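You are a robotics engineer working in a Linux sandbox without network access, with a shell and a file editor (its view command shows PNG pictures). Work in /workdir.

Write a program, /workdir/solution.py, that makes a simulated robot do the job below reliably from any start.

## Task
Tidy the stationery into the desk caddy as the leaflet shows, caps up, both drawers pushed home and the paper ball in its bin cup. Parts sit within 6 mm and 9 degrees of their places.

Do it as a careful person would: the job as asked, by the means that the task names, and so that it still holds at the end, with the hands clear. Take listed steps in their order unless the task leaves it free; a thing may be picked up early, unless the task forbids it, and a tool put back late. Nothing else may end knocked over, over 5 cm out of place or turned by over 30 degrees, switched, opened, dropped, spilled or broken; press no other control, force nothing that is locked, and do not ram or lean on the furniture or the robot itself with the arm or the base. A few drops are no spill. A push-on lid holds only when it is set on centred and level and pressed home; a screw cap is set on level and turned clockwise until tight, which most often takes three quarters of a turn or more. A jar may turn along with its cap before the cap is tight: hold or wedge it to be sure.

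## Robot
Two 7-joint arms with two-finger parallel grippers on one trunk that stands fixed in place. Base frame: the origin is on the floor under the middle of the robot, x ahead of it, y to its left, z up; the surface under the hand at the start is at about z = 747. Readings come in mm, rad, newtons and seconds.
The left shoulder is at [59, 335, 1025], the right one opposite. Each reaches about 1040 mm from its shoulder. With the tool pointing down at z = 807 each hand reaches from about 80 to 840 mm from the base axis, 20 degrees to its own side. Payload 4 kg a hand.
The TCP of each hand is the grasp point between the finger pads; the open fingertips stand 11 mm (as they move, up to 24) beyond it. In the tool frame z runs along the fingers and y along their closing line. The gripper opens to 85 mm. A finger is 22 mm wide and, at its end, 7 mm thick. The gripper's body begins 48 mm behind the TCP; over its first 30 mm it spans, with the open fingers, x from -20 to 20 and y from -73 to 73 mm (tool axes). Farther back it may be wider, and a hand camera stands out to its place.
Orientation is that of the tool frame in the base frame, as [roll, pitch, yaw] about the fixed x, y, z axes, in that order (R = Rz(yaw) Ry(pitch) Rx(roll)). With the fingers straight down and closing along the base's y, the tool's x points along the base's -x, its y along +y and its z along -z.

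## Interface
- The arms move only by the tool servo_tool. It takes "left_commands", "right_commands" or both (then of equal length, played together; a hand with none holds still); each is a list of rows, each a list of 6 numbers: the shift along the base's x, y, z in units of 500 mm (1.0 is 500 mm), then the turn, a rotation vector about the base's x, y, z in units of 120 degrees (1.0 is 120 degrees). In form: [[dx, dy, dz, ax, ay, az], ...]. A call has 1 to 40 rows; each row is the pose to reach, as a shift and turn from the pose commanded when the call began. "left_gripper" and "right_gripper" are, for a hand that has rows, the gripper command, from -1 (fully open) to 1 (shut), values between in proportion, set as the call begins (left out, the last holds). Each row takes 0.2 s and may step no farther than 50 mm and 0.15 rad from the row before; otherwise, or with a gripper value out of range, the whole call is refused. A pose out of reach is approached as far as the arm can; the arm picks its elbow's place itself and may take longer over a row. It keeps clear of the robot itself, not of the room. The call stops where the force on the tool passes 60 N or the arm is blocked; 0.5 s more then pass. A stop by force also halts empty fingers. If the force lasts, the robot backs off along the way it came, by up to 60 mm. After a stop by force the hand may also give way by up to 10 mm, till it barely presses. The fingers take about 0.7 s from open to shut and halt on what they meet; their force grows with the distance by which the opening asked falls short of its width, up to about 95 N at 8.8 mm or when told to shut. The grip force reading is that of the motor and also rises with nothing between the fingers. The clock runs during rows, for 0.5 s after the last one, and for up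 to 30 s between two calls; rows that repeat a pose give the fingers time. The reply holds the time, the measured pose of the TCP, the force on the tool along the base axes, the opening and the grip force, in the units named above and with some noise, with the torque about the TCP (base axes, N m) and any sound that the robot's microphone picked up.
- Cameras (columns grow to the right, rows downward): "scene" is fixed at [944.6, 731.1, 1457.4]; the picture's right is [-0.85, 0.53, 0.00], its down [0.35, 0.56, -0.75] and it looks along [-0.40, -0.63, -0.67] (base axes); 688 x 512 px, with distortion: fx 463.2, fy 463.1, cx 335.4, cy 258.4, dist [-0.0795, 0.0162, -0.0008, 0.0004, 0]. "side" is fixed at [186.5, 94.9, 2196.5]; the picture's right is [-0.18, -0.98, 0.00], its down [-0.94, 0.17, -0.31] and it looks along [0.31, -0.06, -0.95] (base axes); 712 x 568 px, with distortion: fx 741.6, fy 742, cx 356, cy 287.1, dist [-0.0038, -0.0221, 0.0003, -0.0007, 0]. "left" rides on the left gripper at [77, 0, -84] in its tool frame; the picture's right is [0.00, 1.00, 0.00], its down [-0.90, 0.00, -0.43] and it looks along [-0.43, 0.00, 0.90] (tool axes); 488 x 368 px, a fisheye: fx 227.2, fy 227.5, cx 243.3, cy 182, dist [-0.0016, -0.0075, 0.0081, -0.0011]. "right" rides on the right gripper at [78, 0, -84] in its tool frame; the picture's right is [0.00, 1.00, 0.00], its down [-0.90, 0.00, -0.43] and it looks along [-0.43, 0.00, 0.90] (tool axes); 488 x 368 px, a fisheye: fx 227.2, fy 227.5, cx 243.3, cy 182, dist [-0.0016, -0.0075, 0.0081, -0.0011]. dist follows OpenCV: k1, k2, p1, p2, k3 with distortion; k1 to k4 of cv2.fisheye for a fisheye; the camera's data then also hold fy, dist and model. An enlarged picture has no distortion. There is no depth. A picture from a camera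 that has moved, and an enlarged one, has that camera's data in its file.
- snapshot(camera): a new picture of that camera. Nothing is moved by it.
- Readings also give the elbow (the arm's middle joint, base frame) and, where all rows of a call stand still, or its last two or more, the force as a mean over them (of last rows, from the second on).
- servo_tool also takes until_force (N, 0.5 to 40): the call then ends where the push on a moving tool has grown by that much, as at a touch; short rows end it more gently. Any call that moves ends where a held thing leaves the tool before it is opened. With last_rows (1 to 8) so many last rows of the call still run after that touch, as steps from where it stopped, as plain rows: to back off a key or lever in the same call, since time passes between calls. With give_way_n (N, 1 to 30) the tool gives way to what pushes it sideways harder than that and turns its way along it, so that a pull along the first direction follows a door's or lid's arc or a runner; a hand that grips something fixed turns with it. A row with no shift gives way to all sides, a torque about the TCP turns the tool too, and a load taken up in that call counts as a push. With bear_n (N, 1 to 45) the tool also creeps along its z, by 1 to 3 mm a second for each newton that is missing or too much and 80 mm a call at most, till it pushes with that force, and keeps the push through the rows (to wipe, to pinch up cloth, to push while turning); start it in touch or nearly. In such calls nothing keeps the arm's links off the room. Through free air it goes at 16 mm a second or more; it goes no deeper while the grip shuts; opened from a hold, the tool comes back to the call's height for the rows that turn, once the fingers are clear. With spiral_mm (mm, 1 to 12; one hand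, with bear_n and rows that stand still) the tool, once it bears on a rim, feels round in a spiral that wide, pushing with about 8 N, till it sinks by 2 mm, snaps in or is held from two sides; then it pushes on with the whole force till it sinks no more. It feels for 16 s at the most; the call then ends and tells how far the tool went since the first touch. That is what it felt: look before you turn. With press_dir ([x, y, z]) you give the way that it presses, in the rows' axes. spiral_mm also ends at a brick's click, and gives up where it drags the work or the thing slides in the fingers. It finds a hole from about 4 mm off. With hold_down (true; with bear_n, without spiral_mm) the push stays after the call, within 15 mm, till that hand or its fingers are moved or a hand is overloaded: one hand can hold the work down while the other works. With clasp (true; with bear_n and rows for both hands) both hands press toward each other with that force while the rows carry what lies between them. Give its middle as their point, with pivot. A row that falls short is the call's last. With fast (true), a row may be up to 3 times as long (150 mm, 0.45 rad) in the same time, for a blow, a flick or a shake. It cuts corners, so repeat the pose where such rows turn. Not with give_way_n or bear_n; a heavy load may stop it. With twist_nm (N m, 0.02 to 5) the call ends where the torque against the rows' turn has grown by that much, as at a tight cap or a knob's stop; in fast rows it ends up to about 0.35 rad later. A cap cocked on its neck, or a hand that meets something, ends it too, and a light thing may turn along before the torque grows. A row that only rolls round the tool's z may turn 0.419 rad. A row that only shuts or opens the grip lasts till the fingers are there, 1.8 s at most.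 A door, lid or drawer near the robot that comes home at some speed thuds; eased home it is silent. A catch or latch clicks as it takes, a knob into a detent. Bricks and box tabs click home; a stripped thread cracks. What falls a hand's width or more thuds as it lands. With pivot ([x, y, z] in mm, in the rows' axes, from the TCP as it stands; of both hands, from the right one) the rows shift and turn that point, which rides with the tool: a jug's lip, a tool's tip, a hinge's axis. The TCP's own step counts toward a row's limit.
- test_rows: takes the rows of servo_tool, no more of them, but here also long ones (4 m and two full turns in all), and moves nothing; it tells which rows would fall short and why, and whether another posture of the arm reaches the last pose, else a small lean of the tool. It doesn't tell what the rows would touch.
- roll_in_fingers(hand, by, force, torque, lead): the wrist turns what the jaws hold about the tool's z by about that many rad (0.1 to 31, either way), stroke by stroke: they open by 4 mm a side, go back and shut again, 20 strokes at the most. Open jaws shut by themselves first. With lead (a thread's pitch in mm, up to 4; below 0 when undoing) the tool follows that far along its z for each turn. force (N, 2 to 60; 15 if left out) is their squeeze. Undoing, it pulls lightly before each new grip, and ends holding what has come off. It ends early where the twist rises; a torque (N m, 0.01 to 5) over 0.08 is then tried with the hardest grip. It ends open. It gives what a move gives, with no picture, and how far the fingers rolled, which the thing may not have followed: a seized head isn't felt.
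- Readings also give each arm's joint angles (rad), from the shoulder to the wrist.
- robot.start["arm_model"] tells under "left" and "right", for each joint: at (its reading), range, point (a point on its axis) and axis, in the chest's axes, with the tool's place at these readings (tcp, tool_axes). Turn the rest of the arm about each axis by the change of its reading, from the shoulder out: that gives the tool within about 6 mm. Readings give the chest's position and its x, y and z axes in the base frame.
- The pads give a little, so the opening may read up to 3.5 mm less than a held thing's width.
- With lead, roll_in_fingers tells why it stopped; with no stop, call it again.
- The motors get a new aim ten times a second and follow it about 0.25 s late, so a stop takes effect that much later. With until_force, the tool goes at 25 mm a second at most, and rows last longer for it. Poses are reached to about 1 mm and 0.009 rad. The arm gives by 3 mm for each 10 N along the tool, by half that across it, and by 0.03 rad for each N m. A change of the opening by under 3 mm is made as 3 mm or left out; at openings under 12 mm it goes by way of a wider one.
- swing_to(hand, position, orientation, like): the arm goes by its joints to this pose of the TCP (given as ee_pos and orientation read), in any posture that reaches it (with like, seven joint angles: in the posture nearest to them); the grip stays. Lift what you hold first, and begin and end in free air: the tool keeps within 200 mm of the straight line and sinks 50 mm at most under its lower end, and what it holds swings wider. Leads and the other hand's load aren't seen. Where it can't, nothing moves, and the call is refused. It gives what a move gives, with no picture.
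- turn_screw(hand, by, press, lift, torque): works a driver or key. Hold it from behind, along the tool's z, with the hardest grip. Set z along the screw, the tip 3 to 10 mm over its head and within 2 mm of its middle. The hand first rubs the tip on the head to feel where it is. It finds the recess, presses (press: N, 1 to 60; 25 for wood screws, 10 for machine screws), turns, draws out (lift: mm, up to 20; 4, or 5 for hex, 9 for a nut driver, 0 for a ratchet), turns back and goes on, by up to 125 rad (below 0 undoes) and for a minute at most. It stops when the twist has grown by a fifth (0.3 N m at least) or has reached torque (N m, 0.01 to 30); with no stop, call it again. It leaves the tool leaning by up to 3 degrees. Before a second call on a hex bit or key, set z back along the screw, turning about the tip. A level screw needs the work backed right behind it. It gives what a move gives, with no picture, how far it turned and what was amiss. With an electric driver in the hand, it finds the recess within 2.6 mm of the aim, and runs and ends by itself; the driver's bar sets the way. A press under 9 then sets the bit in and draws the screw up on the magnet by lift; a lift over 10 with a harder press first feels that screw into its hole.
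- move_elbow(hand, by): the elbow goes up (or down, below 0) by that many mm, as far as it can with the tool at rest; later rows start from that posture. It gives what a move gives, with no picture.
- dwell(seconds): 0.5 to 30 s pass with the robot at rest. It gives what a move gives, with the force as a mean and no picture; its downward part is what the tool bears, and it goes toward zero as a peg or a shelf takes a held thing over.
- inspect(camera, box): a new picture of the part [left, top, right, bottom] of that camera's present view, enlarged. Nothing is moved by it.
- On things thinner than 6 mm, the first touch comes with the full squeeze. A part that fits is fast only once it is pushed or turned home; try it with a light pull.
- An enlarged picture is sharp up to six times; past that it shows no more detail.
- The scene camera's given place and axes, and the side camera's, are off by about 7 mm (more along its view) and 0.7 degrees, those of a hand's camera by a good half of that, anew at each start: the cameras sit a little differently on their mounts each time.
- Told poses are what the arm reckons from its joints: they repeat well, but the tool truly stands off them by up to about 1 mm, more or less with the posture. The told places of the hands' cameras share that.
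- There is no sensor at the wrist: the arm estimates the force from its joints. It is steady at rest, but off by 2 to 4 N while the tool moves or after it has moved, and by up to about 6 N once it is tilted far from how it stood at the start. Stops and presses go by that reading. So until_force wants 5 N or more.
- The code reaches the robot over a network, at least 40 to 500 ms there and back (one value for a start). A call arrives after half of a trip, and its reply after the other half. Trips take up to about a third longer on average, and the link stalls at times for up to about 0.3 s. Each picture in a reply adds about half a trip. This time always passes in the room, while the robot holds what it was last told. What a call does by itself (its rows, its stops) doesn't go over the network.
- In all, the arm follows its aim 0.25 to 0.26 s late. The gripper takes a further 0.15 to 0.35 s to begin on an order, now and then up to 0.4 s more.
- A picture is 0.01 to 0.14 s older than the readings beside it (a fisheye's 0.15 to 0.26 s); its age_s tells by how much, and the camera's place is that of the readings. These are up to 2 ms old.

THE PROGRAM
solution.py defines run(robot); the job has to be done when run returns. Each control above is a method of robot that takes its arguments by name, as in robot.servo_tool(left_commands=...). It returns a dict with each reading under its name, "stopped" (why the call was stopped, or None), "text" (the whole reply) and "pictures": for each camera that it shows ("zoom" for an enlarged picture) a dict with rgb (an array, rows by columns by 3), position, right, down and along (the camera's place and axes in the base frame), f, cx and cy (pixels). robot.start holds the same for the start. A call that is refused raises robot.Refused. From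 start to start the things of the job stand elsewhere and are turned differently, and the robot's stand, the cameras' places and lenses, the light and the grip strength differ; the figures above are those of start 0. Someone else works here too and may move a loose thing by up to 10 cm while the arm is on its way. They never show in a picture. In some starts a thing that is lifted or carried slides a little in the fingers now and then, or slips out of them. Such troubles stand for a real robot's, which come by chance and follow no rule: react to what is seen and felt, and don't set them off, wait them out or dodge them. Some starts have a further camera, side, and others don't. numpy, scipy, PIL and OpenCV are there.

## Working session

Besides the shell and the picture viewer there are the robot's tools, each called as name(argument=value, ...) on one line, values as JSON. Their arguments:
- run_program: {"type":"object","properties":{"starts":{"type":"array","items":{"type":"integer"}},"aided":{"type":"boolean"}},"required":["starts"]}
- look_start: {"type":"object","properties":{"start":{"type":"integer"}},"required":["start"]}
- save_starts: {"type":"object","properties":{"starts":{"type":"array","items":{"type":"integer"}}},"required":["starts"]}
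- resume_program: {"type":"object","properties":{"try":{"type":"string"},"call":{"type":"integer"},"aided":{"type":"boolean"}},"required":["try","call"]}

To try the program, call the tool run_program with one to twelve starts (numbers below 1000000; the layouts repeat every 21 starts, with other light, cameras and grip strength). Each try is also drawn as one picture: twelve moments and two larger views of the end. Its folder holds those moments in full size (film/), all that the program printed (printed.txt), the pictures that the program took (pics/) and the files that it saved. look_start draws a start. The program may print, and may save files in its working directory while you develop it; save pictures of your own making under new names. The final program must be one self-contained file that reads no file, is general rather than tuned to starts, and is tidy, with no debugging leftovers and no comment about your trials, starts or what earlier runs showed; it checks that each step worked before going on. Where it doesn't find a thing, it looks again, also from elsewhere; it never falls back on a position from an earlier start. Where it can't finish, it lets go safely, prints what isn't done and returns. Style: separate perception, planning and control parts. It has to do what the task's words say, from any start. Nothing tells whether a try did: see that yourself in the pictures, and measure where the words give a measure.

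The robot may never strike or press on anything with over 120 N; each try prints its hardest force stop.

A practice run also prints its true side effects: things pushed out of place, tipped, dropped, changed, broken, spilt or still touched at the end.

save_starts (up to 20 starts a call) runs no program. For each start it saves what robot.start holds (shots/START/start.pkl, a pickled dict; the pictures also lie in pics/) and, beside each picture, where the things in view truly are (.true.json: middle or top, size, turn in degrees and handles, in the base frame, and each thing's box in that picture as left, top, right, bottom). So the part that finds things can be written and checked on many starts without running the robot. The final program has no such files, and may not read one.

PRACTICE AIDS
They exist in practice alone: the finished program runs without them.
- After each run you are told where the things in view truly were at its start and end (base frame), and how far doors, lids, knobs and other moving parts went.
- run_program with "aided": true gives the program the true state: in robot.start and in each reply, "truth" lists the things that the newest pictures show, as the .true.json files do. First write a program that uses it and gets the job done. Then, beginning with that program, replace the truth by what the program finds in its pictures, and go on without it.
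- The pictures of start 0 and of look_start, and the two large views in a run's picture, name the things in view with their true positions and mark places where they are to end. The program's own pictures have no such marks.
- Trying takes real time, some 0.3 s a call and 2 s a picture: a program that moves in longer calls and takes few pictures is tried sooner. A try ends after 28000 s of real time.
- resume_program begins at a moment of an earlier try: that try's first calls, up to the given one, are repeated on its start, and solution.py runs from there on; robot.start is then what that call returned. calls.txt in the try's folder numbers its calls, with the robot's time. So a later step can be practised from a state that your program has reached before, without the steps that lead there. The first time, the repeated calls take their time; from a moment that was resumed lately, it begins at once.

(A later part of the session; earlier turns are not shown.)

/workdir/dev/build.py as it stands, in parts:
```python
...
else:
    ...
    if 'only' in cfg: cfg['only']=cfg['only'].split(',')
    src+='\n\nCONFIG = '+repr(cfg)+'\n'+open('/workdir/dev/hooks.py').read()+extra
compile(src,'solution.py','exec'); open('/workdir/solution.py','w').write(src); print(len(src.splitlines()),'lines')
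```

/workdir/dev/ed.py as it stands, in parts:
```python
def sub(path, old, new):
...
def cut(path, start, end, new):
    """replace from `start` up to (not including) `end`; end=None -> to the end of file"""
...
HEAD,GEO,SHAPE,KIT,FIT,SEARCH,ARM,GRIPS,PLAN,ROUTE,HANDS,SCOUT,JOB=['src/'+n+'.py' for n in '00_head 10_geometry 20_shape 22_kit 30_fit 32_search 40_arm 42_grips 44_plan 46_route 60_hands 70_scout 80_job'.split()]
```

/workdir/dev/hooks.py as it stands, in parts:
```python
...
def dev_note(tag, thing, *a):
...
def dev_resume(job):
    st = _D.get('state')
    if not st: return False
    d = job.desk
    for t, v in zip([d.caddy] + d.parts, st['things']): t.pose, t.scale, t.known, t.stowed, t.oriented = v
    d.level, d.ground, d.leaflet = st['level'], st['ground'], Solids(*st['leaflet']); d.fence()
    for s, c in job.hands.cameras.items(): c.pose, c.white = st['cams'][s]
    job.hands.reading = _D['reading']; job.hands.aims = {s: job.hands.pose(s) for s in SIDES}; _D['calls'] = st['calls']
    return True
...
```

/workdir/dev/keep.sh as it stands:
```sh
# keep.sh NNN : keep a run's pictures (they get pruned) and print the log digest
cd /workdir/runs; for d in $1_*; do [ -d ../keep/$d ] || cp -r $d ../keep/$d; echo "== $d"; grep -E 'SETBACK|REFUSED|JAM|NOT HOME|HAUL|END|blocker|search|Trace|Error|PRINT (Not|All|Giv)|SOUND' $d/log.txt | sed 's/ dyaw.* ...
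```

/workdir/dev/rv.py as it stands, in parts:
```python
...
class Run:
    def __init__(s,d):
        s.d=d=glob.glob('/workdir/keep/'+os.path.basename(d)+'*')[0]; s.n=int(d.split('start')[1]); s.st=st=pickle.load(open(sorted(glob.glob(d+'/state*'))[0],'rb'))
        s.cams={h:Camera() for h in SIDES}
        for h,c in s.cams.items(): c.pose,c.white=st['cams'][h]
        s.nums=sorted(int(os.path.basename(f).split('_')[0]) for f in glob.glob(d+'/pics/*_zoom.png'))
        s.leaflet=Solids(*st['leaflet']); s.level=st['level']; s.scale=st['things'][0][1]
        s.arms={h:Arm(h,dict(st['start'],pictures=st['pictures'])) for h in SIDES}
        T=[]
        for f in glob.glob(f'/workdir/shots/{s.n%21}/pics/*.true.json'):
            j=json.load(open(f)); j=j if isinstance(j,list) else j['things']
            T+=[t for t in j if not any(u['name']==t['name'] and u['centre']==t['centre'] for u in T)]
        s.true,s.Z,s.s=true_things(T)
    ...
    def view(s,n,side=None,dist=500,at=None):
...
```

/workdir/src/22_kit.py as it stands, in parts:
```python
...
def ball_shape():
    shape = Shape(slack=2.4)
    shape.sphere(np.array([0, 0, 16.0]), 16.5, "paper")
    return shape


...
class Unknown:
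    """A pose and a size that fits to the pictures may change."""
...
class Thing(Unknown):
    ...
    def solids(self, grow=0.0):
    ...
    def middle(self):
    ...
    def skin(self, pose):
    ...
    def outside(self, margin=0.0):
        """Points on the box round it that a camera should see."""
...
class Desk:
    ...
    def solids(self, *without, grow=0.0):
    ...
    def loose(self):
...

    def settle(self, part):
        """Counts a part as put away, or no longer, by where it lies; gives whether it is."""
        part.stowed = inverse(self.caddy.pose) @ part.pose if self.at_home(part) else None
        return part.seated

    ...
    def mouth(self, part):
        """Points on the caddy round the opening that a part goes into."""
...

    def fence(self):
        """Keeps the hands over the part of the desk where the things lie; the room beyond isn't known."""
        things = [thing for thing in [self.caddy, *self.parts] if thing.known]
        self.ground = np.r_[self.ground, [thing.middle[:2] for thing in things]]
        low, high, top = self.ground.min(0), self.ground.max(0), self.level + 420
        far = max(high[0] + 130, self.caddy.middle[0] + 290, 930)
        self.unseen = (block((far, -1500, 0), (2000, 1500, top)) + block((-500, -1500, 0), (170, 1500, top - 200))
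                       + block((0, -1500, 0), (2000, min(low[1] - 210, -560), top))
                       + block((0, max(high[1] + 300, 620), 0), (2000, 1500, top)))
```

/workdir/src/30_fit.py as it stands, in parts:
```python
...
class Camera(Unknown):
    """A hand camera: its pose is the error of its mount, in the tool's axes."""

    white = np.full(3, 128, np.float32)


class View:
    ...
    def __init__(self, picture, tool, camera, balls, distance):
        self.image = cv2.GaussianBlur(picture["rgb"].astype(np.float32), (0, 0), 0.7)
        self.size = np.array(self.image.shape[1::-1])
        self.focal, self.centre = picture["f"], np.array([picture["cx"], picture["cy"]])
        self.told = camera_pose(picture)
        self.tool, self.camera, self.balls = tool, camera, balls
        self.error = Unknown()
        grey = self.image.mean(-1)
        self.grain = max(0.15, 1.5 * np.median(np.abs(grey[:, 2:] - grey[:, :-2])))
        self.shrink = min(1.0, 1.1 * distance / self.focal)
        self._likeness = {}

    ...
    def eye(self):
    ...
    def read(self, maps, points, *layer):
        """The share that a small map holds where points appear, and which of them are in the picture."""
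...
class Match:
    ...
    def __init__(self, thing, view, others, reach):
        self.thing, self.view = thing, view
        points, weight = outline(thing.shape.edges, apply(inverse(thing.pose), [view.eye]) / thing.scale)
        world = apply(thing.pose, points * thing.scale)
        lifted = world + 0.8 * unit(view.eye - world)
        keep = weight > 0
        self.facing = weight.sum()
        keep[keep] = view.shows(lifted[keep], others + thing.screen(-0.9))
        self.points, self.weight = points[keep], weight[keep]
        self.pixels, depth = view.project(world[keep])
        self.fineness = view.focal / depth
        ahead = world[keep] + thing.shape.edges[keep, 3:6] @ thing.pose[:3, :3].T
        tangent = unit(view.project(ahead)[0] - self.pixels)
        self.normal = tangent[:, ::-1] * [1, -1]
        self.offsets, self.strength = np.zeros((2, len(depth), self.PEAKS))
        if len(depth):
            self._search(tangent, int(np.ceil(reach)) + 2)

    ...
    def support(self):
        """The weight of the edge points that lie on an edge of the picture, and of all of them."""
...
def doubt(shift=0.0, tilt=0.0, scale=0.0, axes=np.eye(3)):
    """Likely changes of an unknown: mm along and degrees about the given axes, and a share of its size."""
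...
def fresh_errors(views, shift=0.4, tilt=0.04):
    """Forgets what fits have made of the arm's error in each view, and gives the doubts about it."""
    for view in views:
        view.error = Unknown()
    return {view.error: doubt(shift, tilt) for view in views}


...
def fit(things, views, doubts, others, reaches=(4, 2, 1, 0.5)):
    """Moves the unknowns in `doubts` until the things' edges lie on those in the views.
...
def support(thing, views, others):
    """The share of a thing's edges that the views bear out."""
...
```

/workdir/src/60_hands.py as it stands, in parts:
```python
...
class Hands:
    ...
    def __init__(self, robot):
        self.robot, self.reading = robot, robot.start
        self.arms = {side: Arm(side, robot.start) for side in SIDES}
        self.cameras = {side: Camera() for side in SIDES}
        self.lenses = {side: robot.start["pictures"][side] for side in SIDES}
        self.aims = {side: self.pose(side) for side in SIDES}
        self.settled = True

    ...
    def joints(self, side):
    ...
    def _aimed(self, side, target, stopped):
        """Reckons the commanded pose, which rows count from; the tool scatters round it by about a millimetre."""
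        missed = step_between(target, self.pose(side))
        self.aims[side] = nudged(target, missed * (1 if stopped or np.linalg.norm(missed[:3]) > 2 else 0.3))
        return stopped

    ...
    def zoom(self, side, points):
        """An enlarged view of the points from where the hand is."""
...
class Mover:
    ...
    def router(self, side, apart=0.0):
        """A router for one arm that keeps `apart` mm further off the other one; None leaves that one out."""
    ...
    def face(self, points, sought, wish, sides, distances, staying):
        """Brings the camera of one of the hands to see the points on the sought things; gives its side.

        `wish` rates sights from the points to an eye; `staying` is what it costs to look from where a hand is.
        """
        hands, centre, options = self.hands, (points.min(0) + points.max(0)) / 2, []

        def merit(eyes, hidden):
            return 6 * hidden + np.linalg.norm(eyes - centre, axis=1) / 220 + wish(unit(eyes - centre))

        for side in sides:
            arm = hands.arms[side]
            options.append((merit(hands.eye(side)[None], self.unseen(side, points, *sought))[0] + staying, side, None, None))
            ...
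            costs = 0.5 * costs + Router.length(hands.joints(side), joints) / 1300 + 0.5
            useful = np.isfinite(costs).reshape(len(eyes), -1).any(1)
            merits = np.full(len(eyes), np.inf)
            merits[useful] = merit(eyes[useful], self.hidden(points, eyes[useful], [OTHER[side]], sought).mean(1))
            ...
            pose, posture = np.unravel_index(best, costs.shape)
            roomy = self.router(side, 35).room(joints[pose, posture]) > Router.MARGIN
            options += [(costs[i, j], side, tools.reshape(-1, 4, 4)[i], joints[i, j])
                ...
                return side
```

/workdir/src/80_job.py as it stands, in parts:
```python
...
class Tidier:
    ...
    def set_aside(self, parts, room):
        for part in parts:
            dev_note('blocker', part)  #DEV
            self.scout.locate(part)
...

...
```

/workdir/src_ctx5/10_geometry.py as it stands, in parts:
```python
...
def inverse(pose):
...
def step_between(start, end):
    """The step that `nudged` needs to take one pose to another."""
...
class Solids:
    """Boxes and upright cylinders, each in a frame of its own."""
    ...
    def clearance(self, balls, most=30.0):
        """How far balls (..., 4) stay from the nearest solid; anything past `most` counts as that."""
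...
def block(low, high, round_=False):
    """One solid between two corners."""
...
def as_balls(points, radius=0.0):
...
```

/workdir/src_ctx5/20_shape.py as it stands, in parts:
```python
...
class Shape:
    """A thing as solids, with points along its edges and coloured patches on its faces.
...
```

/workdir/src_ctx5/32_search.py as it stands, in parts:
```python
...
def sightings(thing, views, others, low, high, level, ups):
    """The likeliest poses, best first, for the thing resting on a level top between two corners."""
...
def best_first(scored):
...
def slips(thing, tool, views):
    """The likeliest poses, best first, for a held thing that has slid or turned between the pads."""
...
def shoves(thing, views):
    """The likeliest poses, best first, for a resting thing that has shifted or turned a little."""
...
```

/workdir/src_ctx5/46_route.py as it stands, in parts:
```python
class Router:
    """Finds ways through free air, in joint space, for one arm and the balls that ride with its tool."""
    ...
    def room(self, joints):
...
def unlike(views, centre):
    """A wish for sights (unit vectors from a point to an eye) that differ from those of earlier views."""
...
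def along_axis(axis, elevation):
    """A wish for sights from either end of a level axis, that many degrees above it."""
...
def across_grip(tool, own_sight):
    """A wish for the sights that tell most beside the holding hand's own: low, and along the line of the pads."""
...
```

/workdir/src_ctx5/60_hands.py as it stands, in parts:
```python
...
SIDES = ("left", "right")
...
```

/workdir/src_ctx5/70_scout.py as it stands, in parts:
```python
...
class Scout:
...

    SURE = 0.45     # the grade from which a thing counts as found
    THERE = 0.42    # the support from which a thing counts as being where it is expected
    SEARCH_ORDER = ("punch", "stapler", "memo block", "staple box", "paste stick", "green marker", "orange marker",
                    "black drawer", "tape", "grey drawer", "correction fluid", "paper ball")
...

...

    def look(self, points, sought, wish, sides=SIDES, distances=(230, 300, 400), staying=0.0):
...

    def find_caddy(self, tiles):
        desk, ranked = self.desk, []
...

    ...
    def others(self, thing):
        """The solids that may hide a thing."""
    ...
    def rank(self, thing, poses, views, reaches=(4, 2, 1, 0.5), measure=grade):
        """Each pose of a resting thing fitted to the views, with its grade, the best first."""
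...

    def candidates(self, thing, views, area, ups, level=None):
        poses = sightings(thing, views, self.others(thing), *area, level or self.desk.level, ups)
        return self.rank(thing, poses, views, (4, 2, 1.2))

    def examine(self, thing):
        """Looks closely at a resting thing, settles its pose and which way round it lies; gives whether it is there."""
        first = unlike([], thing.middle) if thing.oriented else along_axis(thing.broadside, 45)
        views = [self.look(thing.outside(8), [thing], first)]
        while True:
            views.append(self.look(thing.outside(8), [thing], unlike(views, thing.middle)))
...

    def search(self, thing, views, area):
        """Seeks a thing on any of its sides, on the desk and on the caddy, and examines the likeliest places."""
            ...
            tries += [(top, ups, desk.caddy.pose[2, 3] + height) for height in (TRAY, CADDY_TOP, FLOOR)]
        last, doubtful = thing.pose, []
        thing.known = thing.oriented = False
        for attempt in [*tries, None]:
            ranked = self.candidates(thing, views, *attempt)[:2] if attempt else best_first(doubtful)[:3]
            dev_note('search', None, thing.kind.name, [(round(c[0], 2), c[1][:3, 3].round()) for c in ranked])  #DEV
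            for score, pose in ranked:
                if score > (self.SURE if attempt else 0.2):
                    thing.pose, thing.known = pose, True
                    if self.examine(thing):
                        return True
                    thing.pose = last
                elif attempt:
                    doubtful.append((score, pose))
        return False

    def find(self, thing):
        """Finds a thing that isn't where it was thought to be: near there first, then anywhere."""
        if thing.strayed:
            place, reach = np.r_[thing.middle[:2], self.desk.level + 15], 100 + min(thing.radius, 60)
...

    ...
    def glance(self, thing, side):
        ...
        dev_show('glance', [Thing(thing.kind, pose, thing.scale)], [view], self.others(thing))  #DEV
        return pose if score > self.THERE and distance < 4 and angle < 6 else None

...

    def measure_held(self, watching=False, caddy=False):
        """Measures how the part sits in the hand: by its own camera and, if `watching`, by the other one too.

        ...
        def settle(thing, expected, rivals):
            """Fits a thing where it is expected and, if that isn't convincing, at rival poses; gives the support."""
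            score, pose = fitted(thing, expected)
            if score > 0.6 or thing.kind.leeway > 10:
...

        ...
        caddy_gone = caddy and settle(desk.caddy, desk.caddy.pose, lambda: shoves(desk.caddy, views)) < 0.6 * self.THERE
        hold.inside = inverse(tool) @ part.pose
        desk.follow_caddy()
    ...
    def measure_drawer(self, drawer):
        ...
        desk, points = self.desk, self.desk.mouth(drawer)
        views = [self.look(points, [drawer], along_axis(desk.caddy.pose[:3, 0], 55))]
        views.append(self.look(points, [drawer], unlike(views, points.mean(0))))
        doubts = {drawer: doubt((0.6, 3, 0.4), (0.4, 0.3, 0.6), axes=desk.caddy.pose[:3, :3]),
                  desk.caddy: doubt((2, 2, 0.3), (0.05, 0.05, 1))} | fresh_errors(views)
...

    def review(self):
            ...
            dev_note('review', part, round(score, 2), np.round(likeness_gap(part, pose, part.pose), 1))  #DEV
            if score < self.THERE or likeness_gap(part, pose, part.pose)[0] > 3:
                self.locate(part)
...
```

```bash
cd /workdir && grep -n "facing" src/*.py | cut -c1-120; cat > /tmp/e2.py <<'EOF'
exec(open('/workdir/dev/ed.py').read())
sub(KIT,"Shape(slack=2.4)","Shape(slack=2.2)")
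sub(FIT,"        self.facing = weight.sum()\n","")
# fence
cut(KIT,"    def fence(self):",None,'''    def fence(self, things, headroom=0.0):
        """Keeps the hands over the part of the desk where those things lie, and so far above it."""
        self.ground = np.array([thing.middle[:2] for thing in things])
        low, high, top = self.ground.min(0), self.ground.max(0), self.level + 420
        far = max(high[0] + 130, self.caddy.middle[0] + 290, 930)
        self.unseen = (block((far, -1500, 0), (2000, 1500, top)) + block((-500, -1500, 0), (170, 1500, top - 200))
                       + block((0, -1500, 0), (2000, min(low[1] - 210, -560), top))
                       + block((0, max(high[1] + 300, 620), 0), (2000, 1500, top)))
        if headroom:
            self.unseen += block((0, -1500, 0), (2000, 1500, self.level + headroom))
''')
cut(SCOUT,"        for part in parts:\n            doubtful =","    def find_caddy",'''        doubtful = [part for part in parts if grades.get(part, 0) < 0.6 or part.kind.name in self.SEARCH_ORDER[-2:]]
        desk.fence([desk.caddy, *(part for part in parts if part not in doubtful)], 120)
        for part in doubtful:
            if not (part.known and self.examine(part)):
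                self.search(part, tiles, self.AREA)
        desk.fence([desk.caddy, *desk.loose()])

''')
sub(HANDS,'''            useful = np.isfinite(costs).reshape(len(eyes), -1).any(1)
''','''            router = self.router(side, 35)
            useful = np.isfinite(costs).reshape(len(eyes), -1).any(1)
            useful &= router.solids.clearance(as_balls(eyes, 25.0)) > Router.MARGIN
''')
sub(HANDS,"roomy = self.router(side, 35).room(joints[pose, posture])","roomy = router.room(joints[pose, posture])")
# shared errors
sub(FIT,'''    white = np.full(3, 128, np.float32)
''','''    def __init__(self, side=None):
        super().__init__()
        self.side = side
        self.white = np.full(3, 128, np.float32)
        self.error = Unknown()    # of the arm that carries it, in its present posture
''')
sub(FIT,"        self.error = Unknown()\n        grey","        self.error = camera.error\n        grey")
sub(FIT,"        view.error = Unknown()\n","        view.error.pose = np.eye(4)\n")
sub(HANDS,'''        missed = step_between(target, self.pose(side))
''','''        missed = step_between(target, self.pose(side))
        self.cameras[side].error = Unknown()
''')
# search
cut(SCOUT,"    def candidates(self","    def examine(",'''    def candidates(self, thing, views, area, ups, level=None):
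        """Graded poses at which a thing may rest, clear of the other things, on the desk or at a level in the caddy."""
        desk = self.desk
        poses = sightings(thing, views, self.others(thing), *area, level or desk.level, ups)
        taken = sum((other.solids() for other in desk.loose() + [desk.caddy] * (not level) if other is not thing), Solids())
        poses = [pose for pose in poses if np.mean(taken.clearance(thing.skin(pose)) < -3) < 0.2]
        return self.rank(thing, poses, views, (4, 2, 1.2))

''')
cut(SCOUT,"        last, doubtful = thing.pose, []","    def find(self",'''        last, doubtful = thing.pose, []
        thing.known = thing.oriented = False

        def confirmed(pose):
            thing.pose, thing.known = pose, True
            if not self.examine(thing):
                thing.pose = last
            return thing.known

        for attempt in tries:
            ranked = self.candidates(thing, views, *attempt)
            dev_note('search', None, thing.kind.name, [(round(c[0], 2), c[1][:3, 3].round()) for c in ranked])  #DEV
            if any(confirmed(pose) for score, pose in ranked[:3] if score > self.SURE):
                return True
            doubtful += [entry for entry in ranked if 0.2 < entry[0] <= self.SURE]
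        return any(confirmed(pose) for _, pose in best_first(doubtful)[:4])

''')
sub(SCOUT,"    THERE = 0.42    # the support from which a thing counts as being where it is expected\n","    GONE = 0.28     # the support under which a thing isn't where it is expected\n")
sub(SCOUT,"score > self.THERE and distance < 4","score > self.GONE and distance < 4")
sub(SCOUT,"if score < self.THERE or likeness_gap","if score < self.SURE or likeness_gap")
cut(SCOUT,"    def measure_held(","        def settle(",'''    def widened(self, view):
        """A view just taken, and one of the whole caddy from the same place."""
        return [view, self.hands.zoom(view.camera.side, self.desk.caddy.outside())]

    def measure_held(self, watching=False, caddy=False):
        """Measures how the part sits in the hand: by its own camera and, if `watching`, by the other one too.

        With `caddy`, the caddy is measured in the same views. Gives how far the part had slid (mm, degrees).
        """
        hands, desk, hold = self.hands, self.desk, self.mover.hold
        part, tool = hold.part, hands.pose(hold.side)
        things, points = ([part, desk.caddy], np.r_[part.outside(3), desk.mouth(part)]) if caddy else ([part], part.outside(8))
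        views = [hands.zoom(hold.side, points)]
        if watching:
            views.append(self.look(points, [part], across_grip(tool, views[0].eye - points.mean(0)), staying=-0.4))
        if caddy:
            views = [each for view in views for each in self.widened(view)]

        def fitted(thing, pose, others):
            for each in things:
                each.pose = pose if each is thing else others[each]
            doubts = {part: doubt((3, 0.5, 3), (0.6, 4, 0.6), axes=tool[:3, :3])} | fresh_errors(views)
            if caddy:
                doubts[desk.caddy] = doubt((1.5, 1.5, 0.3), (0.05, 0.05, 0.5))
            fit(things, views, doubts, desk.solids(*things), (3, 1.5, 0.8, 0.5))
            return support(thing, views, self.others(thing)), thing.pose

''')
cut(SCOUT,"            score, pose = fitted(thing, expected)","        hold.inside = inverse(tool)",'''            before = {each: each.pose for each in things}
            score, pose = fitted(thing, expected, before)
            if score > 0.6 or thing.kind.leeway > 10:
                return score
            thing.pose = expected
            ranked = [(score + 0.05, pose), *(fitted(thing, rival, before) for rival in rivals())]
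            return fitted(thing, best_first(ranked)[0][1], before)[0]

        expected = tool @ hold.inside
        settle(part, expected, lambda: slips(part, tool, views))
        caddy_gone = caddy and settle(desk.caddy, desk.caddy.pose, lambda: shoves(desk.caddy, views)) < self.GONE
''')
sub(SCOUT,'''        views = [self.look(points, [drawer], along_axis(desk.caddy.pose[:3, 0], 55))]
        views.append(self.look(points, [drawer], unlike(views, points.mean(0))))
''','''        views = self.widened(self.look(points, [drawer], along_axis(desk.caddy.pose[:3, 0], 55)))
        views += self.widened(self.look(points, [drawer], unlike(views, points.mean(0))))
''')
sub('dev/hooks.py',"Solids(*st['leaflet']); d.fence()","Solids(*st['leaflet']); d.fence([type('T', (), dict(middle=g)) for g in st['ground']])")
EOF
python3 /tmp/e2.py; grep -n "fence\|THERE" src/*.py dev/*.py | cut -c1-140; grep -h "^ *[0-9]* *[0-9]* held" keep/017_*/log.txt | grep -v False | awk '{for(i=1;i<=NF;i++) if($i=="|") print $(i-1)}' | sort -n | awk '{a[NR]=$1} END{for(p=1;p<=20;p++) printf "%s ", a[int(NR*p/21)+1]}'
```

```text
src/30_fit.py:176:        self.facing = weight.sum()
src/32_search.py:21:            facing = np.sum(patches[:, 3:] * unit(eyes - patches[:, :3]), -1)[:, None] > 0.25
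src/32_search.py:23:            sums[2:] += np.sum(like * facing, -1), np.sum(seen * facing, -1)
src/22_kit.py:386:    def fence(self, things, headroom=0.0):
src/70_scout.py:48:        desk.fence([desk.caddy, *(part for part in parts if part not in doubtful)], 120)
src/70_scout.py:52:        desk.fence([desk.caddy, *desk.loose()])
dev/hooks.py:68:    d.level, d.ground, d.leaflet = st['level'], st['ground'], Solids(*st['leaflet']); d.fence([type('T', (), dict(middle=g))
dev/t_plan.py:14:    d.fence()
dev/t_plan.py:30:            side,g=P.handle(path); d.caddy.pose=path[-1]; d.follow_caddy(); d.fence()
0.59 0.64 0.65 0.68 0.69 0.71 0.72 0.73 0.74 0.75 0.75 0.76 0.77 0.78 0.79 0.8 0.81 0.82 0.83 0.85 
```

```bash
cd /workdir && sed -i 's/d\.fence()/d.fence([d.caddy]+d.parts)/g' dev/t_plan.py
python3 dev/build.py && python3 -m pyflakes solution.py 2>/dev/null | head; python3 -c "import solution" && echo ok
```

```text
2755 lines
ok
```

run_program(starts=[68,71,78,80,70,72], aided=true)

```text
start 68: the program ran to its end; ended at 416 s after 226 calls; force stops 0; side effects: none; picture: runs/023_start68/film.png
truly, at the start (base frame, mm): desk caddy middle [717.0, -254.0, 803.0], turned 7.0 degrees; pocket punch middle [532.0, 214.0, 771.0], turned 115.0 degrees; pocket stapler middle [768.0, 295.0, 768.0], turned -160.0 degrees; memo block middle [776.0, -593.0, 791.0], turned -44.0 degrees; paste stick middle [707.0, -399.0, 801.0], turned -91.0 degrees; correction fluid middle [798.0, -40.0, 790.0], turned 67.0 degrees; board marker middle [454.0, -406.0, 763.0], turned -121.0 degrees; board marker middle [527.0, -570.0, 763.0], turned 79.0 degrees; sticky tape middle [621.0, 82.0, 761.0], turned 14.0 degrees; staple box middle [667.0, 159.0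, 763.0], turned -158.0 degrees; clip drawer middle [678.0, -59.0, 771.0], turned 48.0 degrees; clip drawer middle [522.0, -57.0, 771.0], turned -11.0 degrees; paper ball middle [655.0, -394.0, 770.0], turned -103.0 degrees
truly, at the end (base frame, mm): desk caddy middle [717.0, -254.0, 803.0], turned 7.0 degrees; pocket punch middle [532.0, 214.0, 771.0], turned 115.0 degrees; pocket stapler middle [768.0, 295.0, 768.0], turned -160.0 degrees; memo block middle [776.0, -593.0, 791.0], turned -44.0 degrees; paste stick middle [707.0, -399.0, 801.0], turned -91.0 degrees; correction fluid middle [798.0, -40.0, 790.0], turned 67.0 degrees; board marker middle [454.0, -406.0, 763.0], turned -121.0 degrees; board marker middle [527.0, -570.0, 763.0], turned 79.0 degrees; sticky tape middle [621.0, 82.0, 761.0], turned 14.0 degrees; staple box middle [667.0, 159.0, 763.0], turned -158.0 degrees; clip drawer middle [467.0, -224.0, 771.0], turned 60.0 degrees; clip drawer middle [522.0, -57.0, 771.0], turned -11.0 degrees; paper ball middle [494.0, 78.0, 770.0], turned -72.0 degrees
truly, parts that move: end desk cable flap turns from 0 (shut) to 95 (open) degrees: -0 at the start, -0 to -0 on the way, -0 at the end
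        ~~~~~~~~~~~~~~~~~~~~~~~^^^^^^^^^^^^^^^^^^^^^^^^^^^^
  File "solution.py", line 2312, in measure_held
    views = [each for view in views for each in self.widened(view)]
                                                ~~~~~~~~~~~~^^^^^^
  File "solution.py", line 2298, in widened
    return [view, self.hands.zoom(view.camera.side, self.desk.caddy.outside())]
                  ~~~~~~~~~~~~~~~^^^^^^^^^^^^^^^^^^^^^^^^^^^^^^^^^^^^^^^^^^^^^
  File "solution.py", line 1924, in zoom
    size = np.array(self.lenses[side]["rgb"].shape[1::-1])
                    ~~~~~~~~~~~^^^^^^
KeyError: None

start 71: the program ran to its end; ended at 473 s after 222 calls; force stops 0; side effects: none; picture: runs/023_start71/film.png
truly, at the start (base frame, mm): desk caddy middle [651.0, 31.0, 795.0], turned 17.0 degrees; pocket punch middle [744.0, 348.0, 763.0], turned 93.0 degrees; pocket stapler middle [676.0, 241.0, 760.0], turned 109.0 degrees; memo block middle [465.0, -140.0, 783.0], turned 132.0 degrees; paste stick middle [680.0, -119.0, 794.0], turned -22.0 degrees; correction fluid middle [788.0, 179.0, 782.0], turned -76.0 degrees; board marker middle [591.0, -207.0, 754.0], turned -89.0 degrees; board marker middle [617.0, -298.0, 754.0], turned 96.0 degrees; sticky tape middle [680.0, 477.0, 753.0], turned 134.0 degrees; staple box middle [482.0, 378.0, 755.0], turned 38.0 degrees; clip drawer middle [567.0, 226.0, 762.0], turned -156.0 degrees; clip drawer middle [810.0, -156.0, 762.0], turned -64.0 degrees; paper ball middle [585.0, -133.0, 761.0], turned -77.0 degrees
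truly, at the end (base frame, mm): desk caddy middle [651.0, 31.0, 795.0], turned 17.0 degrees; pocket punch middle [744.0, 348.0, 763.0], turned 93.0 degrees; pocket stapler middle [676.0, 241.0, 760.0], turned 109.0 degrees; memo block middle [465.0, -140.0, 783.0], turned 132.0 degrees; paste stick middle [680.0, -119.0, 794.0], turned -22.0 degrees; correction fluid middle [788.0, 179.0, 782.0], turned -76.0 degrees; board marker middle [591.0, -207.0, 754.0], turned -89.0 degrees; board marker middle [617.0, -298.0, 754.0], turned 96.0 degrees; sticky tape middle [680.0, 477.0, 753.0], turned 134.0 degrees; staple box middle [482.0, 378.0, 755.0], turned 38.0 degrees; clip drawer middle [469.0, 195.0, 762.0], turned 60.0 degrees; clip drawer middle [810.0, -156.0, 762.0], turned -64.0 degrees; paper ball middle [589.0, 435.0, 760.0], turned -53.0 degrees
truly, parts that move: end desk cable flap turns from 0 (shut) to 95 (open) degrees: -0 at the start, -0 to -0 on the way, -0 at the end
        ~~~~~~~~~~~~~~~~~~~~~~~^^^^^^^^^^^^^^^^^^^^^^^^^^^^
  File "solution.py", line 2312, in measure_held
    views = [each for view in views for each in self.widened(view)]
                                                ~~~~~~~~~~~~^^^^^^
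  File "solution.py", line 2298, in widened
    return [view, self.hands.zoom(view.camera.side, self.desk.caddy.outside())]
                  ~~~~~~~~~~~~~~~^^^^^^^^^^^^^^^^^^^^^^^^^^^^^^^^^^^^^^^^^^^^^
  File "solution.py", line 1924, in zoom
    size = np.array(self.lenses[side]["rgb"].shape[1::-1])
                    ~~~~~~~~~~~^^^^^^
KeyError: None

start 78: the program ran to its end; ended at 589 s after 263 calls; force stops 0; side effects: none; picture: runs/023_start78/film.png
truly, at the start (base frame, mm): desk caddy middle [663.0, -113.0, 806.0], turned 4.0 degrees; pocket punch middle [612.0, 67.0, 776.0], turned 78.0 degrees; pocket stapler middle [406.0, 254.0, 773.0], turned -42.0 degrees; memo block middle [725.0, -500.0, 794.0], turned 37.0 degrees; paste stick middle [698.0, -381.0, 804.0], turned 79.0 degrees; correction fluid middle [572.0, 307.0, 794.0], turned -114.0 degrees; board marker middle [464.0, -404.0, 768.0], turned -117.0 degrees; board marker middle [608.0, -499.0, 768.0], turned 119.0 degrees; sticky tape middle [461.0, 128.0, 766.0], turned -105.0 degrees; staple box middle [658.0, 298.0, 768.0], turned -117.0 degrees; clip drawer middle [422.0, -24.0, 776.0], turned -102.0 degrees; clip drawer middle [556.0, -271.0, 776.0], turned -94.0 degrees; paper ball middle [702.0, -286.0, 775.0], turned -90.0 degrees
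truly, at the end (base frame, mm): desk caddy middle [663.0, -113.0, 806.0], turned 4.0 degrees; pocket punch middle [612.0, 67.0, 776.0], turned 78.0 degrees; pocket stapler middle [406.0, 254.0, 773.0], turned -42.0 degrees; memo block middle [725.0, -500.0, 794.0], turned 37.0 degrees; paste stick middle [698.0, -381.0, 804.0], turned 79.0 degrees; correction fluid middle [572.0, 307.0, 794.0], turned -114.0 degrees; board marker middle [464.0, -404.0, 768.0], turned -117.0 degrees; board marker middle [608.0, -499.0, 768.0], turned 119.0 degrees; sticky tape middle [461.0, 128.0, 766.0], turned -105.0 degrees; staple box middle [658.0, 298.0, 768.0], turned -117.0 degrees; clip drawer middle [394.0, -24.0, 776.0], turned -60.0 degrees; clip drawer middle [556.0, 192.0, 776.0], turned -30.0 degrees; paper ball middle [702.0, -286.0, 775.0], turned -90.0 degrees
truly, parts that move: end desk cable flap turns from 0 (shut) to 95 (open) degrees: 16.3 at the start, 16.3 to 16.3 on the way, 16.3 at the end
        ~~~~~~~~~~~~~~~~~~~~~~~^^^^^^^^^^^^^^^^^^^^^^^^^^^^
  File "solution.py", line 2312, in measure_held
    views = [each for view in views for each in self.widened(view)]
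                                                ~~~~~~~~~~~~^^^^^^
  File "solution.py", line 2298, in widened
    return [view, self.hands.zoom(view.camera.side, self.desk.caddy.outside())]
                  ~~~~~~~~~~~~~~~^^^^^^^^^^^^^^^^^^^^^^^^^^^^^^^^^^^^^^^^^^^^^
  File "solution.py", line 1924, in zoom
    size = np.array(self.lenses[side]["rgb"].shape[1::-1])
                    ~~~~~~~~~~~^^^^^^
KeyError: None

start 80: the program ran to its end; ended at 687 s after 345 calls; force stops 0; side effects: none; picture: runs/023_start80/film.png
truly, at the start (base frame, mm): desk caddy middle [749.0, -211.0, 796.0], turned -101.0 degrees; pocket punch middle [848.0, 262.0, 765.0], turned -66.0 degrees; pocket stapler middle [672.0, 271.0, 762.0], turned -133.0 degrees; memo block middle [613.0, -167.0, 784.0], turned -69.0 degrees; paste stick middle [743.0, -419.0, 795.0], turned 6.0 degrees; correction fluid middle [536.0, -170.0, 783.0], turned -165.0 degrees; board marker middle [691.0, -479.0, 757.0], turned -95.0 degrees; board marker middle [553.0, -526.0, 757.0], turned 61.0 degrees; sticky tape middle [787.0, -14.0, 755.0], turned -86.0 degrees; staple box middle [647.0, -63.0, 757.0], turned -52.0 degrees; clip drawer middle [658.0, 53.0, 764.0], turned -30.0 degrees; clip drawer middle [872.0, -360.0, 764.0], turned 4.0 degrees; paper ball middle [662.0, -396.0, 763.0], turned -59.0 degrees
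truly, at the end (base frame, mm): desk caddy middle [749.0, -211.0, 796.0], turned -101.0 degrees; pocket punch middle [848.0, 262.0, 765.0], turned -66.0 degrees; pocket stapler middle [672.0, 271.0, 762.0], turned -133.0 degrees; memo block middle [561.0, -441.0, 784.0], turned 150.0 degrees; paste stick middle [743.0, -419.0, 795.0], turned 6.0 degrees; correction fluid middle [536.0, -170.0, 783.0], turned -165.0 degrees; board marker middle [691.0, -479.0, 757.0], turned -95.0 degrees; board marker middle [553.0, -526.0, 757.0], turned 61.0 degrees; sticky tape middle [787.0, -14.0, 755.0], turned -86.0 degrees; staple box middle [520.0, -360.0, 757.0], turned -30.0 degrees; clip drawer middle [554.0, -4.0, 764.0], turned -60.0 degrees; clip drawer middle [872.0, -360.0, 764.0], turned 4.0 degrees; paper ball middle [662.0, -396.0, 763.0], turned -59.0 degrees
truly, parts that move: end desk cable flap turns from 0 (shut) to 95 (open) degrees: -0 at the start, -0 to -0 on the way, -0 at the end
        ~~~~~~~~~~~~~~~~~~~~~~~^^^^^^^^^^^^^^^^^^^^^^^^^^^^
  File "solution.py", line 2312, in measure_held
    views = [each for view in views for each in self.widened(view)]
                                                ~~~~~~~~~~~~^^^^^^
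  File "solution.py", line 2298, in widened
    return [view, self.hands.zoom(view.camera.side, self.desk.caddy.outside())]
                  ~~~~~~~~~~~~~~~^^^^^^^^^^^^^^^^^^^^^^^^^^^^^^^^^^^^^^^^^^^^^
  File "solution.py", line 1924, in zoom
    size = np.array(self.lenses[side]["rgb"].shape[1::-1])
                    ~~~~~~~~~~~^^^^^^
KeyError: None

start 70: the program ran to its end; ended at 320 s after 163 calls; force stops 0; side effects: none; picture: runs/023_start70/film.png
truly, at the start (base frame, mm): desk caddy middle [655.0, -27.0, 790.0], turned -84.0 degrees; pocket punch middle [590.0, 467.0, 759.0], turned 127.0 degrees; pocket stapler middle [430.0, 311.0, 757.0], turned -146.0 degrees; memo block middle [689.0, -228.0, 778.0], turned 117.0 degrees; paste stick middle [777.0, -392.0, 788.0], turned 116.0 degrees; correction fluid middle [817.0, -21.0, 778.0], turned -6.0 degrees; board marker middle [552.0, -306.0, 752.0], turned -102.0 degrees; board marker middle [595.0, -377.0, 752.0], turned 100.0 degrees; sticky tape middle [722.0, 198.0, 750.0], turned -37.0 degrees; staple box middle [652.0, 317.0, 752.0], turned 159.0 degrees; clip drawer middle [607.0, 176.0, 759.0], turned -84.0 degrees; clip drawer middle [481.0, -116.0, 759.0], turned -142.0 degrees; paper ball middle [506.0, -218.0, 758.0], turned -82.0 degrees; desk caddy leaflet middle [900.0, 274.0, 870.0], turned -83.0 degrees
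truly, at the end (base frame, mm): desk caddy middle [655.0, -27.0, 790.0], turned -84.0 degrees; pocket punch middle [590.0, 467.0, 759.0], turned 127.0 degrees; pocket stapler middle [430.0, 311.0, 757.0], turned -146.0 degrees; memo block middle [689.0, -228.0, 778.0], turned 117.0 degrees; paste stick middle [777.0, -392.0, 788.0], turned 116.0 degrees; correction fluid middle [817.0, -21.0, 778.0], turned -6.0 degrees; board marker middle [552.0, -306.0, 752.0], turned -102.0 degrees; board marker middle [595.0, -377.0, 752.0], turned 100.0 degrees; sticky tape middle [722.0, 198.0, 750.0], turned -37.0 degrees; staple box middle [652.0, 317.0, 752.0], turned 159.0 degrees; clip drawer middle [440.0, 68.0, 759.0], turned 180.0 degrees; clip drawer middle [481.0, -116.0, 759.0], turned -142.0 degrees; paper ball middle [506.0, -218.0, 758.0], turned -82.0 degrees
truly, parts that move: end desk cable flap turns from 0 (shut) to 95 (open) degrees: -0 at the start, -0 to -0 on the way, -0 at the end
        ~~~~~~~~~~~~~~~~~~~~~~~^^^^^^^^^^^^^^^^^^^^^^^^^^^^
  File "solution.py", line 2312, in measure_held
    views = [each for view in views for each in self.widened(view)]
                                                ~~~~~~~~~~~~^^^^^^
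  File "solution.py", line 2298, in widened
    return [view, self.hands.zoom(view.camera.side, self.desk.caddy.outside())]
                  ~~~~~~~~~~~~~~~^^^^^^^^^^^^^^^^^^^^^^^^^^^^^^^^^^^^^^^^^^^^^
  File "solution.py", line 1924, in zoom
    size = np.array(self.lenses[side]["rgb"].shape[1::-1])
                    ~~~~~~~~~~~^^^^^^
KeyError: None

start 72: the program ran to its end; ended at 615 s after 320 calls; force stops 0; side effects: none; picture: runs/023_start72/film.png
truly, at the start (base frame, mm): desk caddy middle [625.0, -93.0, 799.0], turned 16.0 degrees; pocket punch middle [680.0, 227.0, 767.0], turned -4.0 degrees; pocket stapler middle [457.0, 324.0, 764.0], turned -140.0 degrees; memo block middle [878.0, -177.0, 787.0], turned -43.0 degrees; paste stick middle [773.0, -252.0, 798.0], turned 44.0 degrees; correction fluid middle [733.0, 93.0, 786.0], turned -1.0 degrees; board marker middle [686.0, -340.0, 759.0], turned -96.0 degrees; board marker middle [653.0, -443.0, 759.0], turned 115.0 degrees; sticky tape middle [676.0, 359.0, 757.0], turned 88.0 degrees; staple box middle [433.0, 198.0, 759.0], turned -53.0 degrees; clip drawer middle [622.0, 74.0, 767.0], turned -62.0 degrees; clip drawer middle [883.0, -477.0, 767.0], turned -51.0 degrees; paper ball middle [571.0, -272.0, 766.0], turned -90.0 degrees
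truly, at the end (base frame, mm): desk caddy middle [625.0, -93.0, 799.0], turned 16.0 degrees; pocket punch middle [680.0, 227.0, 767.0], turned -4.0 degrees; pocket stapler middle [457.0, 324.0, 764.0], turned -140.0 degrees; memo block middle [878.0, -177.0, 787.0], turned -43.0 degrees; paste stick middle [773.0, -252.0, 798.0], turned 44.0 degrees; correction fluid middle [733.0, 93.0, 786.0], turned -1.0 degrees; board marker middle [686.0, -340.0, 759.0], turned -96.0 degrees; board marker middle [653.0, -443.0, 759.0], turned 115.0 degrees; sticky tape middle [676.0, 359.0, 757.0], turned 88.0 degrees; staple box middle [433.0, 198.0, 759.0], turned -53.0 degrees; clip drawer middle [574.0, 96.0, 767.0], turned -60.0 degrees; clip drawer middle [883.0, -477.0, 767.0], turned -51.0 degrees; paper ball middle [444.0, 77.0, 766.0], turned -35.0 degrees
truly, parts that move: end desk cable flap turns from 0 (shut) to 95 (open) degrees: -0 at the start, -0 to -0 on the way, -0 at the end
        ~~~~~~~~~~~~~~~~~~~~~~~^^^^^^^^^^^^^^^^^^^^^^^^^^^^
  File "solution.py", line 2312, in measure_held
    views = [each for view in views for each in self.widened(view)]
                                                ~~~~~~~~~~~~^^^^^^
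  File "solution.py", line 2298, in widened
    return [view, self.hands.zoom(view.camera.side, self.desk.caddy.outside())]
                  ~~~~~~~~~~~~~~~^^^^^^^^^^^^^^^^^^^^^^^^^^^^^^^^^^^^^^^^^^^^^
  File "solution.py", line 1924, in zoom
    size = np.array(self.lenses[side]["rgb"].shape[1::-1])
                    ~~~~~~~~~~~^^^^^^
KeyError: None
```

```bash
cd /workdir && python3 - <<'EOF'
exec(open('/workdir/dev/ed.py').read())
sub(HANDS,"{side: Camera() for side in SIDES}","{side: Camera(side) for side in SIDES}")
sub(FIT,"def __init__(self, side=None):","def __init__(self, side):")
EOF
sed -i 's/h:Camera()/h:Camera(h)/' dev/rv.py dev/sv.py; python3 dev/build.py; cd runs; for d in 023_*; do echo "== $d"; grep -E 'SETBACK|REFUSED|JAM|NOT HOME|HAUL|blocker|search|SOUND|examine paper|tiles paper' $d/log.txt | sed 's/ dyaw.*//' | cut -c1-130 | head -12; done
```

```text
2755 lines
== 023_start68
  92    168 tiles paper ball 0.66 | err [-1.82 -0.13  0.29]
 131    266 examine paper ball False [(0.64)] | err [-0.03 -0.67 -1.42]
 151    290 blocker paper ball | err [-0.03 -0.67 -1.42]
 160    308 examine paper ball True [(0.71)] | err [ 0.52 -0.42 -2.69]
== 023_start70
  81    145 tiles paper ball 0.65 | err [-1.07  1.21  0.54]
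 112    231 examine paper ball False [(0.69)] | err [ 1.11  0.2  -0.23]
== 023_start71
  82    158 tiles paper ball 0.69 | err [ 0.89 -1.23  0.82]
 132    281 examine paper ball False [(0.69)] | err [ 1.83 -0.84 -1.35]
 144    303 blocker paper ball | err [ 1.83 -0.84 -1.35]
 151    320 examine paper ball True [(0.71)] | err [ 1.65 -0.32 -2.11]
== 023_start72
  86    161 tiles paper ball 0.67 | err [-1.42  2.13 -0.3 ]
 138    285 examine paper ball False [(0.72)] | err [ 1.36  0.69 -1.51]
 149    300 blocker paper ball | err [ 1.36  0.69 -1.51]
 158    322 examine paper ball True [(0.77)] | err [ 0.12  0.91 -1.68]
 168    340 SETBACK grey drawer the paper ball slipped out of the fingers | err [ 0.32 -0.78  0.78]
 175    349 search  paper ball [((0.68), ([ 556., -266.,  750.]))] 
 184    363 examine paper ball False [(0.7)] | err [1.33 1.59 0.73]
 196    378 blocker paper ball | err [1.33 1.59 0.73]
 202    390 examine paper ball True [(0.74)] | err [1.81 0.27 0.25]
 237    458 SETBACK grey drawer the grey drawer isn't where it was | err [ 57.19 -55.77   0.61]
 253    488 search  grey drawer [((0.63), ([564., 129., 750.])), ((0.61), ([580., 137., 750.])), ((0.46), ([579., 136., 750.])), (
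== 023_start78
  84    170 tiles paper ball 0.52 | err [-6.73  0.06  0.18]
 150    333 examine paper ball False [(0.64)] | err [-1.1   0.72 -0.9 ]
 174    377 examine paper ball True [(0.75)] | err [-1.37  0.92 -1.67]
 174    377 blocker black drawer | err [-0.42  0.91 -0.8 ]
== 023_start80
  89    173 tiles paper ball 0.59 | err [-1.33 -0.48  2.08]
 131    288 examine paper ball False [(0.68)] | err [-0.89 -0.33  0.35]
 155    324 blocker staple box | err [-1.9  -2.01  3.29]
 173    361 SETBACK grey drawer no way to move the staple box | err [0.04 0.19 0.76]
 196    394 HAUL caddy [-48.22 -35.02   0.    -0.    -0.    29.85] | err [-1.12  0.07 -0.44]
 196    394 blocker memo block | err [-1.75 -0.46  1.16]
 207    420 SETBACK grey drawer no way to move the memo block | err [-1.26  0.38  0.74]
 212    427 search  staple box [((0.74), ([646., -64., 749.]))] 
 229    453 blocker staple box | err [-1.04  0.24 -0.25]
 263    517 blocker memo block | err [-0.98  0.14 -0.56]
```

run_program(starts=[68,71], aided=true)

```text
start 68: the program ran to its end; ended at 1493 s after 1061 calls; force stops 0; side effects: none; picture: runs/024_start68/film.png
truly, at the start (base frame, mm): desk caddy middle [717.0, -254.0, 803.0], turned 7.0 degrees; pocket punch middle [532.0, 214.0, 771.0], turned 115.0 degrees; pocket stapler middle [768.0, 295.0, 768.0], turned -160.0 degrees; memo block middle [776.0, -593.0, 791.0], turned -44.0 degrees; paste stick middle [707.0, -399.0, 801.0], turned -91.0 degrees; correction fluid middle [798.0, -40.0, 790.0], turned 67.0 degrees; board marker middle [454.0, -406.0, 763.0], turned -121.0 degrees; board marker middle [527.0, -570.0, 763.0], turned 79.0 degrees; sticky tape middle [621.0, 82.0, 761.0], turned 14.0 degrees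; staple box middle [667.0, 159.0, 763.0], turned -158.0 degrees; clip drawer middle [678.0, -59.0, 771.0], turned 48.0 degrees; clip drawer middle [522.0, -57.0, 771.0], turned -11.0 degrees; paper ball middle [655.0, -394.0, 770.0], turned -103.0 degrees
truly, at the end (base frame, mm): desk caddy middle [716.0, -253.0, 803.0], turned 7.0 degrees; pocket punch middle [610.0, -217.0, 810.0], turned -129.0 degrees; pocket stapler middle [599.0, -259.0, 807.0], turned -129.0 degrees; memo block middle [682.0, -209.0, 796.0], turned 8.0 degrees; paste stick middle [739.0, -202.0, 807.0], turned -35.0 degrees; correction fluid middle [604.0, -311.0, 796.0], turned 97.0 degrees; board marker middle [753.0, -294.0, 824.0], turned -86.0 degrees; board marker middle [746.0, -249.0, 824.0], turned -86.0 degrees; sticky tape middle [648.0, -283.0, 806.0], turned -19.0 degrees; staple box middle [706.0, -276.0, 808.0], turned -173.0 degrees; clip drawer middle [648.0, -291.0, 777.0], turned 7.0 degrees; clip drawer middle [707.0, -284.0, 777.0], turned 7.0 degrees; paper ball middle [812.0, -215.0, 774.0], turned -43.0 degrees
truly, parts that move: end desk cable flap turns from 0 (shut) to 95 (open) degrees: -0 at the start, -0 to -0 on the way, -0 at the end

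start 71: the program ran to its end; ended at 1903 s after 1164 calls; force stops 0; side effects: none; picture: runs/024_start71/film.png
truly, at the start (base frame, mm): desk caddy middle [651.0, 31.0, 795.0], turned 17.0 degrees; pocket punch middle [744.0, 348.0, 763.0], turned 93.0 degrees; pocket stapler middle [676.0, 241.0, 760.0], turned 109.0 degrees; memo block middle [465.0, -140.0, 783.0], turned 132.0 degrees; paste stick middle [680.0, -119.0, 794.0], turned -22.0 degrees; correction fluid middle [788.0, 179.0, 782.0], turned -76.0 degrees; board marker middle [591.0, -207.0, 754.0], turned -89.0 degrees; board marker middle [617.0, -298.0, 754.0], turned 96.0 degrees; sticky tape middle [680.0, 477.0, 753.0], turned 134.0 degrees; staple box middle [482.0, 378.0, 755.0], turned 38.0 degrees; clip drawer middle [567.0, 226.0, 762.0], turned -156.0 degrees; clip drawer middle [810.0, -156.0, 762.0], turned -64.0 degrees; paper ball middle [585.0, -133.0, 761.0], turned -77.0 degrees
truly, at the end (base frame, mm): desk caddy middle [651.0, 31.0, 795.0], turned 17.0 degrees; pocket punch middle [539.0, 49.0, 802.0], turned -104.0 degrees; pocket stapler middle [533.0, 6.0, 799.0], turned -104.0 degrees; memo block middle [609.0, 71.0, 789.0], turned -163.0 degrees; paste stick middle [666.0, 85.0, 799.0], turned 6.0 degrees; correction fluid middle [549.0, -46.0, 788.0], turned -134.0 degrees; board marker middle [694.0, -3.0, 816.0], turned -47.0 degrees; board marker middle [680.0, 41.0, 816.0], turned -77.0 degrees; sticky tape middle [588.0, -10.0, 798.0], turned 77.0 degrees; staple box middle [645.0, 7.0, 800.0], turned 16.0 degrees; clip drawer middle [589.0, -18.0, 768.0], turned 17.0 degrees; clip drawer middle [647.0, -1.0, 768.0], turned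 16.0 degrees; paper ball middle [718.0, 89.0, 766.0], turned -82.0 degrees
truly, parts that move: end desk cable flap turns from 0 (shut) to 95 (open) degrees: -0 at the start, -0 to -0 on the way, -0 at the end
```

```bash
cd /workdir && ls runs/024_start68 | grep -v "^v[0-9]\|^state" ; sh dev/keep.sh 024; du -sh keep runs; df -h . | tail -1; sed -n '/^ 155 /,/^ 229 /p' runs/023_start80/log.txt | grep -v "swing\|line " | cut -c1-170
```

```text
calls.txt
film
film.png
log.txt
pics
printed.txt
solution.py
== 024_start68
 146    278 blocker paper ball | err [-0.59 -0.89 -1.4 ]
 261    436 blocker paste stick | err [-0.86 -0.33 -1.06]
 430    675 JAM  -1.8 
1061   1493 PRINT All parts are in the caddy.
1061   1493 END 390 MB rt 1298 cpu 140
== 024_start71
 144    304 blocker paper ball | err [ 1.74 -0.97 -1.01]
 273    535 blocker paste stick | err [ 1.16 -1.47 -0.41]
 540    948 REFUSED it found no way there; nothing moved left [566.0527657676964, 98.83954575532789, 922.9111739937659] [-0.34  0.67 -0.48  2.    1.65
1163   1903 PRINT All parts are in the caddy.
1163   1903 END 405 MB rt 1609 cpu 140
896M	keep
1.7G	runs
/dev/vda        252G  4.9G   77G   6% /
 155    324 glance correction fluid 0.68 1.3 0.0 | err [-0.69 -0.23  0.26] dyaw 162 tilt 0
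 155    324 blocker staple box | err [-1.9  -2.01  3.29] dyaw 180 tilt 0
 161    339 examine staple box False [(0.83)] | err [-0.6  -1.    0.61] dyaw 179 tilt 0
 161    339 plan staple box 0.7 r15/w33@[643. -67. 776.] > r15/w33@[ 518. -364.  776.] rt 319
 168    352 glance staple box 0.82 0.9 0.1 | err [-0.6  -1.    0.61] dyaw 179 tilt 0
 173    361 held staple box 0.72 [ 0.64  0.23  1.34 -4.07  5.41  0.27] False | err [-0.22  0.88  2.33] dyaw -179 tilt 0
 173    361 plan staple box inf  rt 335
 173    361 SETBACK grey drawer no way to move the staple box | err [0.04 0.19 0.76] dyaw 0 tilt 0
 173    361 PRINT Setback: no way to move the staple box
 173    361 plan staple box inf  rt 336
 183    379 examine grey drawer True [(0.58)] | err [-1.26  0.38  0.74] dyaw 0 tilt 0
 184    379 glance caddy 0.74 1.0 0.2 | err [-1.93 -1.43  0.78] dyaw 0 tilt 0 s 1.0085/1.006 foot 747.0
 185    379 glance tape 0.76 3.8 0.1 | err [-1.54 -2.16  2.43] dyaw 93 tilt 0
 186    379 glance memo block 0.91 1.9 0.1 | err [-1.75 -0.46  1.16] dyaw -0 tilt 0
 187    379 glance paste stick 0.88 1.6 0.0 | err [-2.31 -0.08  0.63] dyaw -13 tilt 0
 188    379 glance stapler 0.39 2.2 1.7 | err [ 0.07 -1.67 -0.58] dyaw 0 tilt 0
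 196    394 examine caddy True [(0.66)] | err [-1.12  0.07 -0.44] dyaw 0 tilt 0 s 1.0085/1.006 foot 747.0
 196    394 HAUL caddy [-48.22 -35.02   0.    -0.    -0.    29.85] | err [-1.12  0.07 -0.44] dyaw 0 tilt 0 s 1.0085/1.006 foot 747.0
 196    394 blocker memo block | err [-1.75 -0.46  1.16] dyaw -0 tilt 0
 207    420 examine memo block False [(0.75)] | err [-0.98  0.14 -0.56] dyaw 0 tilt 0
 207    420 plan memo block inf  rt 372
 207    420 SETBACK grey drawer no way to move the memo block | err [-1.26  0.38  0.74] dyaw 0 tilt 0
 207    420 PRINT Setback: no way to move the memo block
 212    427 search  staple box [((0.74), ([646., -64., 749.]))] 
 220    442 examine staple box False [(0.87)] | err [-1.04  0.24 -0.25] dyaw -180 tilt 0
 227    453 examine grey drawer True [(0.63)] | err [-0.97 -0.03  0.1 ] dyaw 0 tilt 0
 228    453 glance staple box 0.82 0.8 0.1 | err [-1.04  0.24 -0.25] dyaw -180 tilt 0
 229    453 glance stapler 0.65 3.4 0.4 | err [ 0.07 -1.67 -0.58] dyaw 0 tilt 0
```

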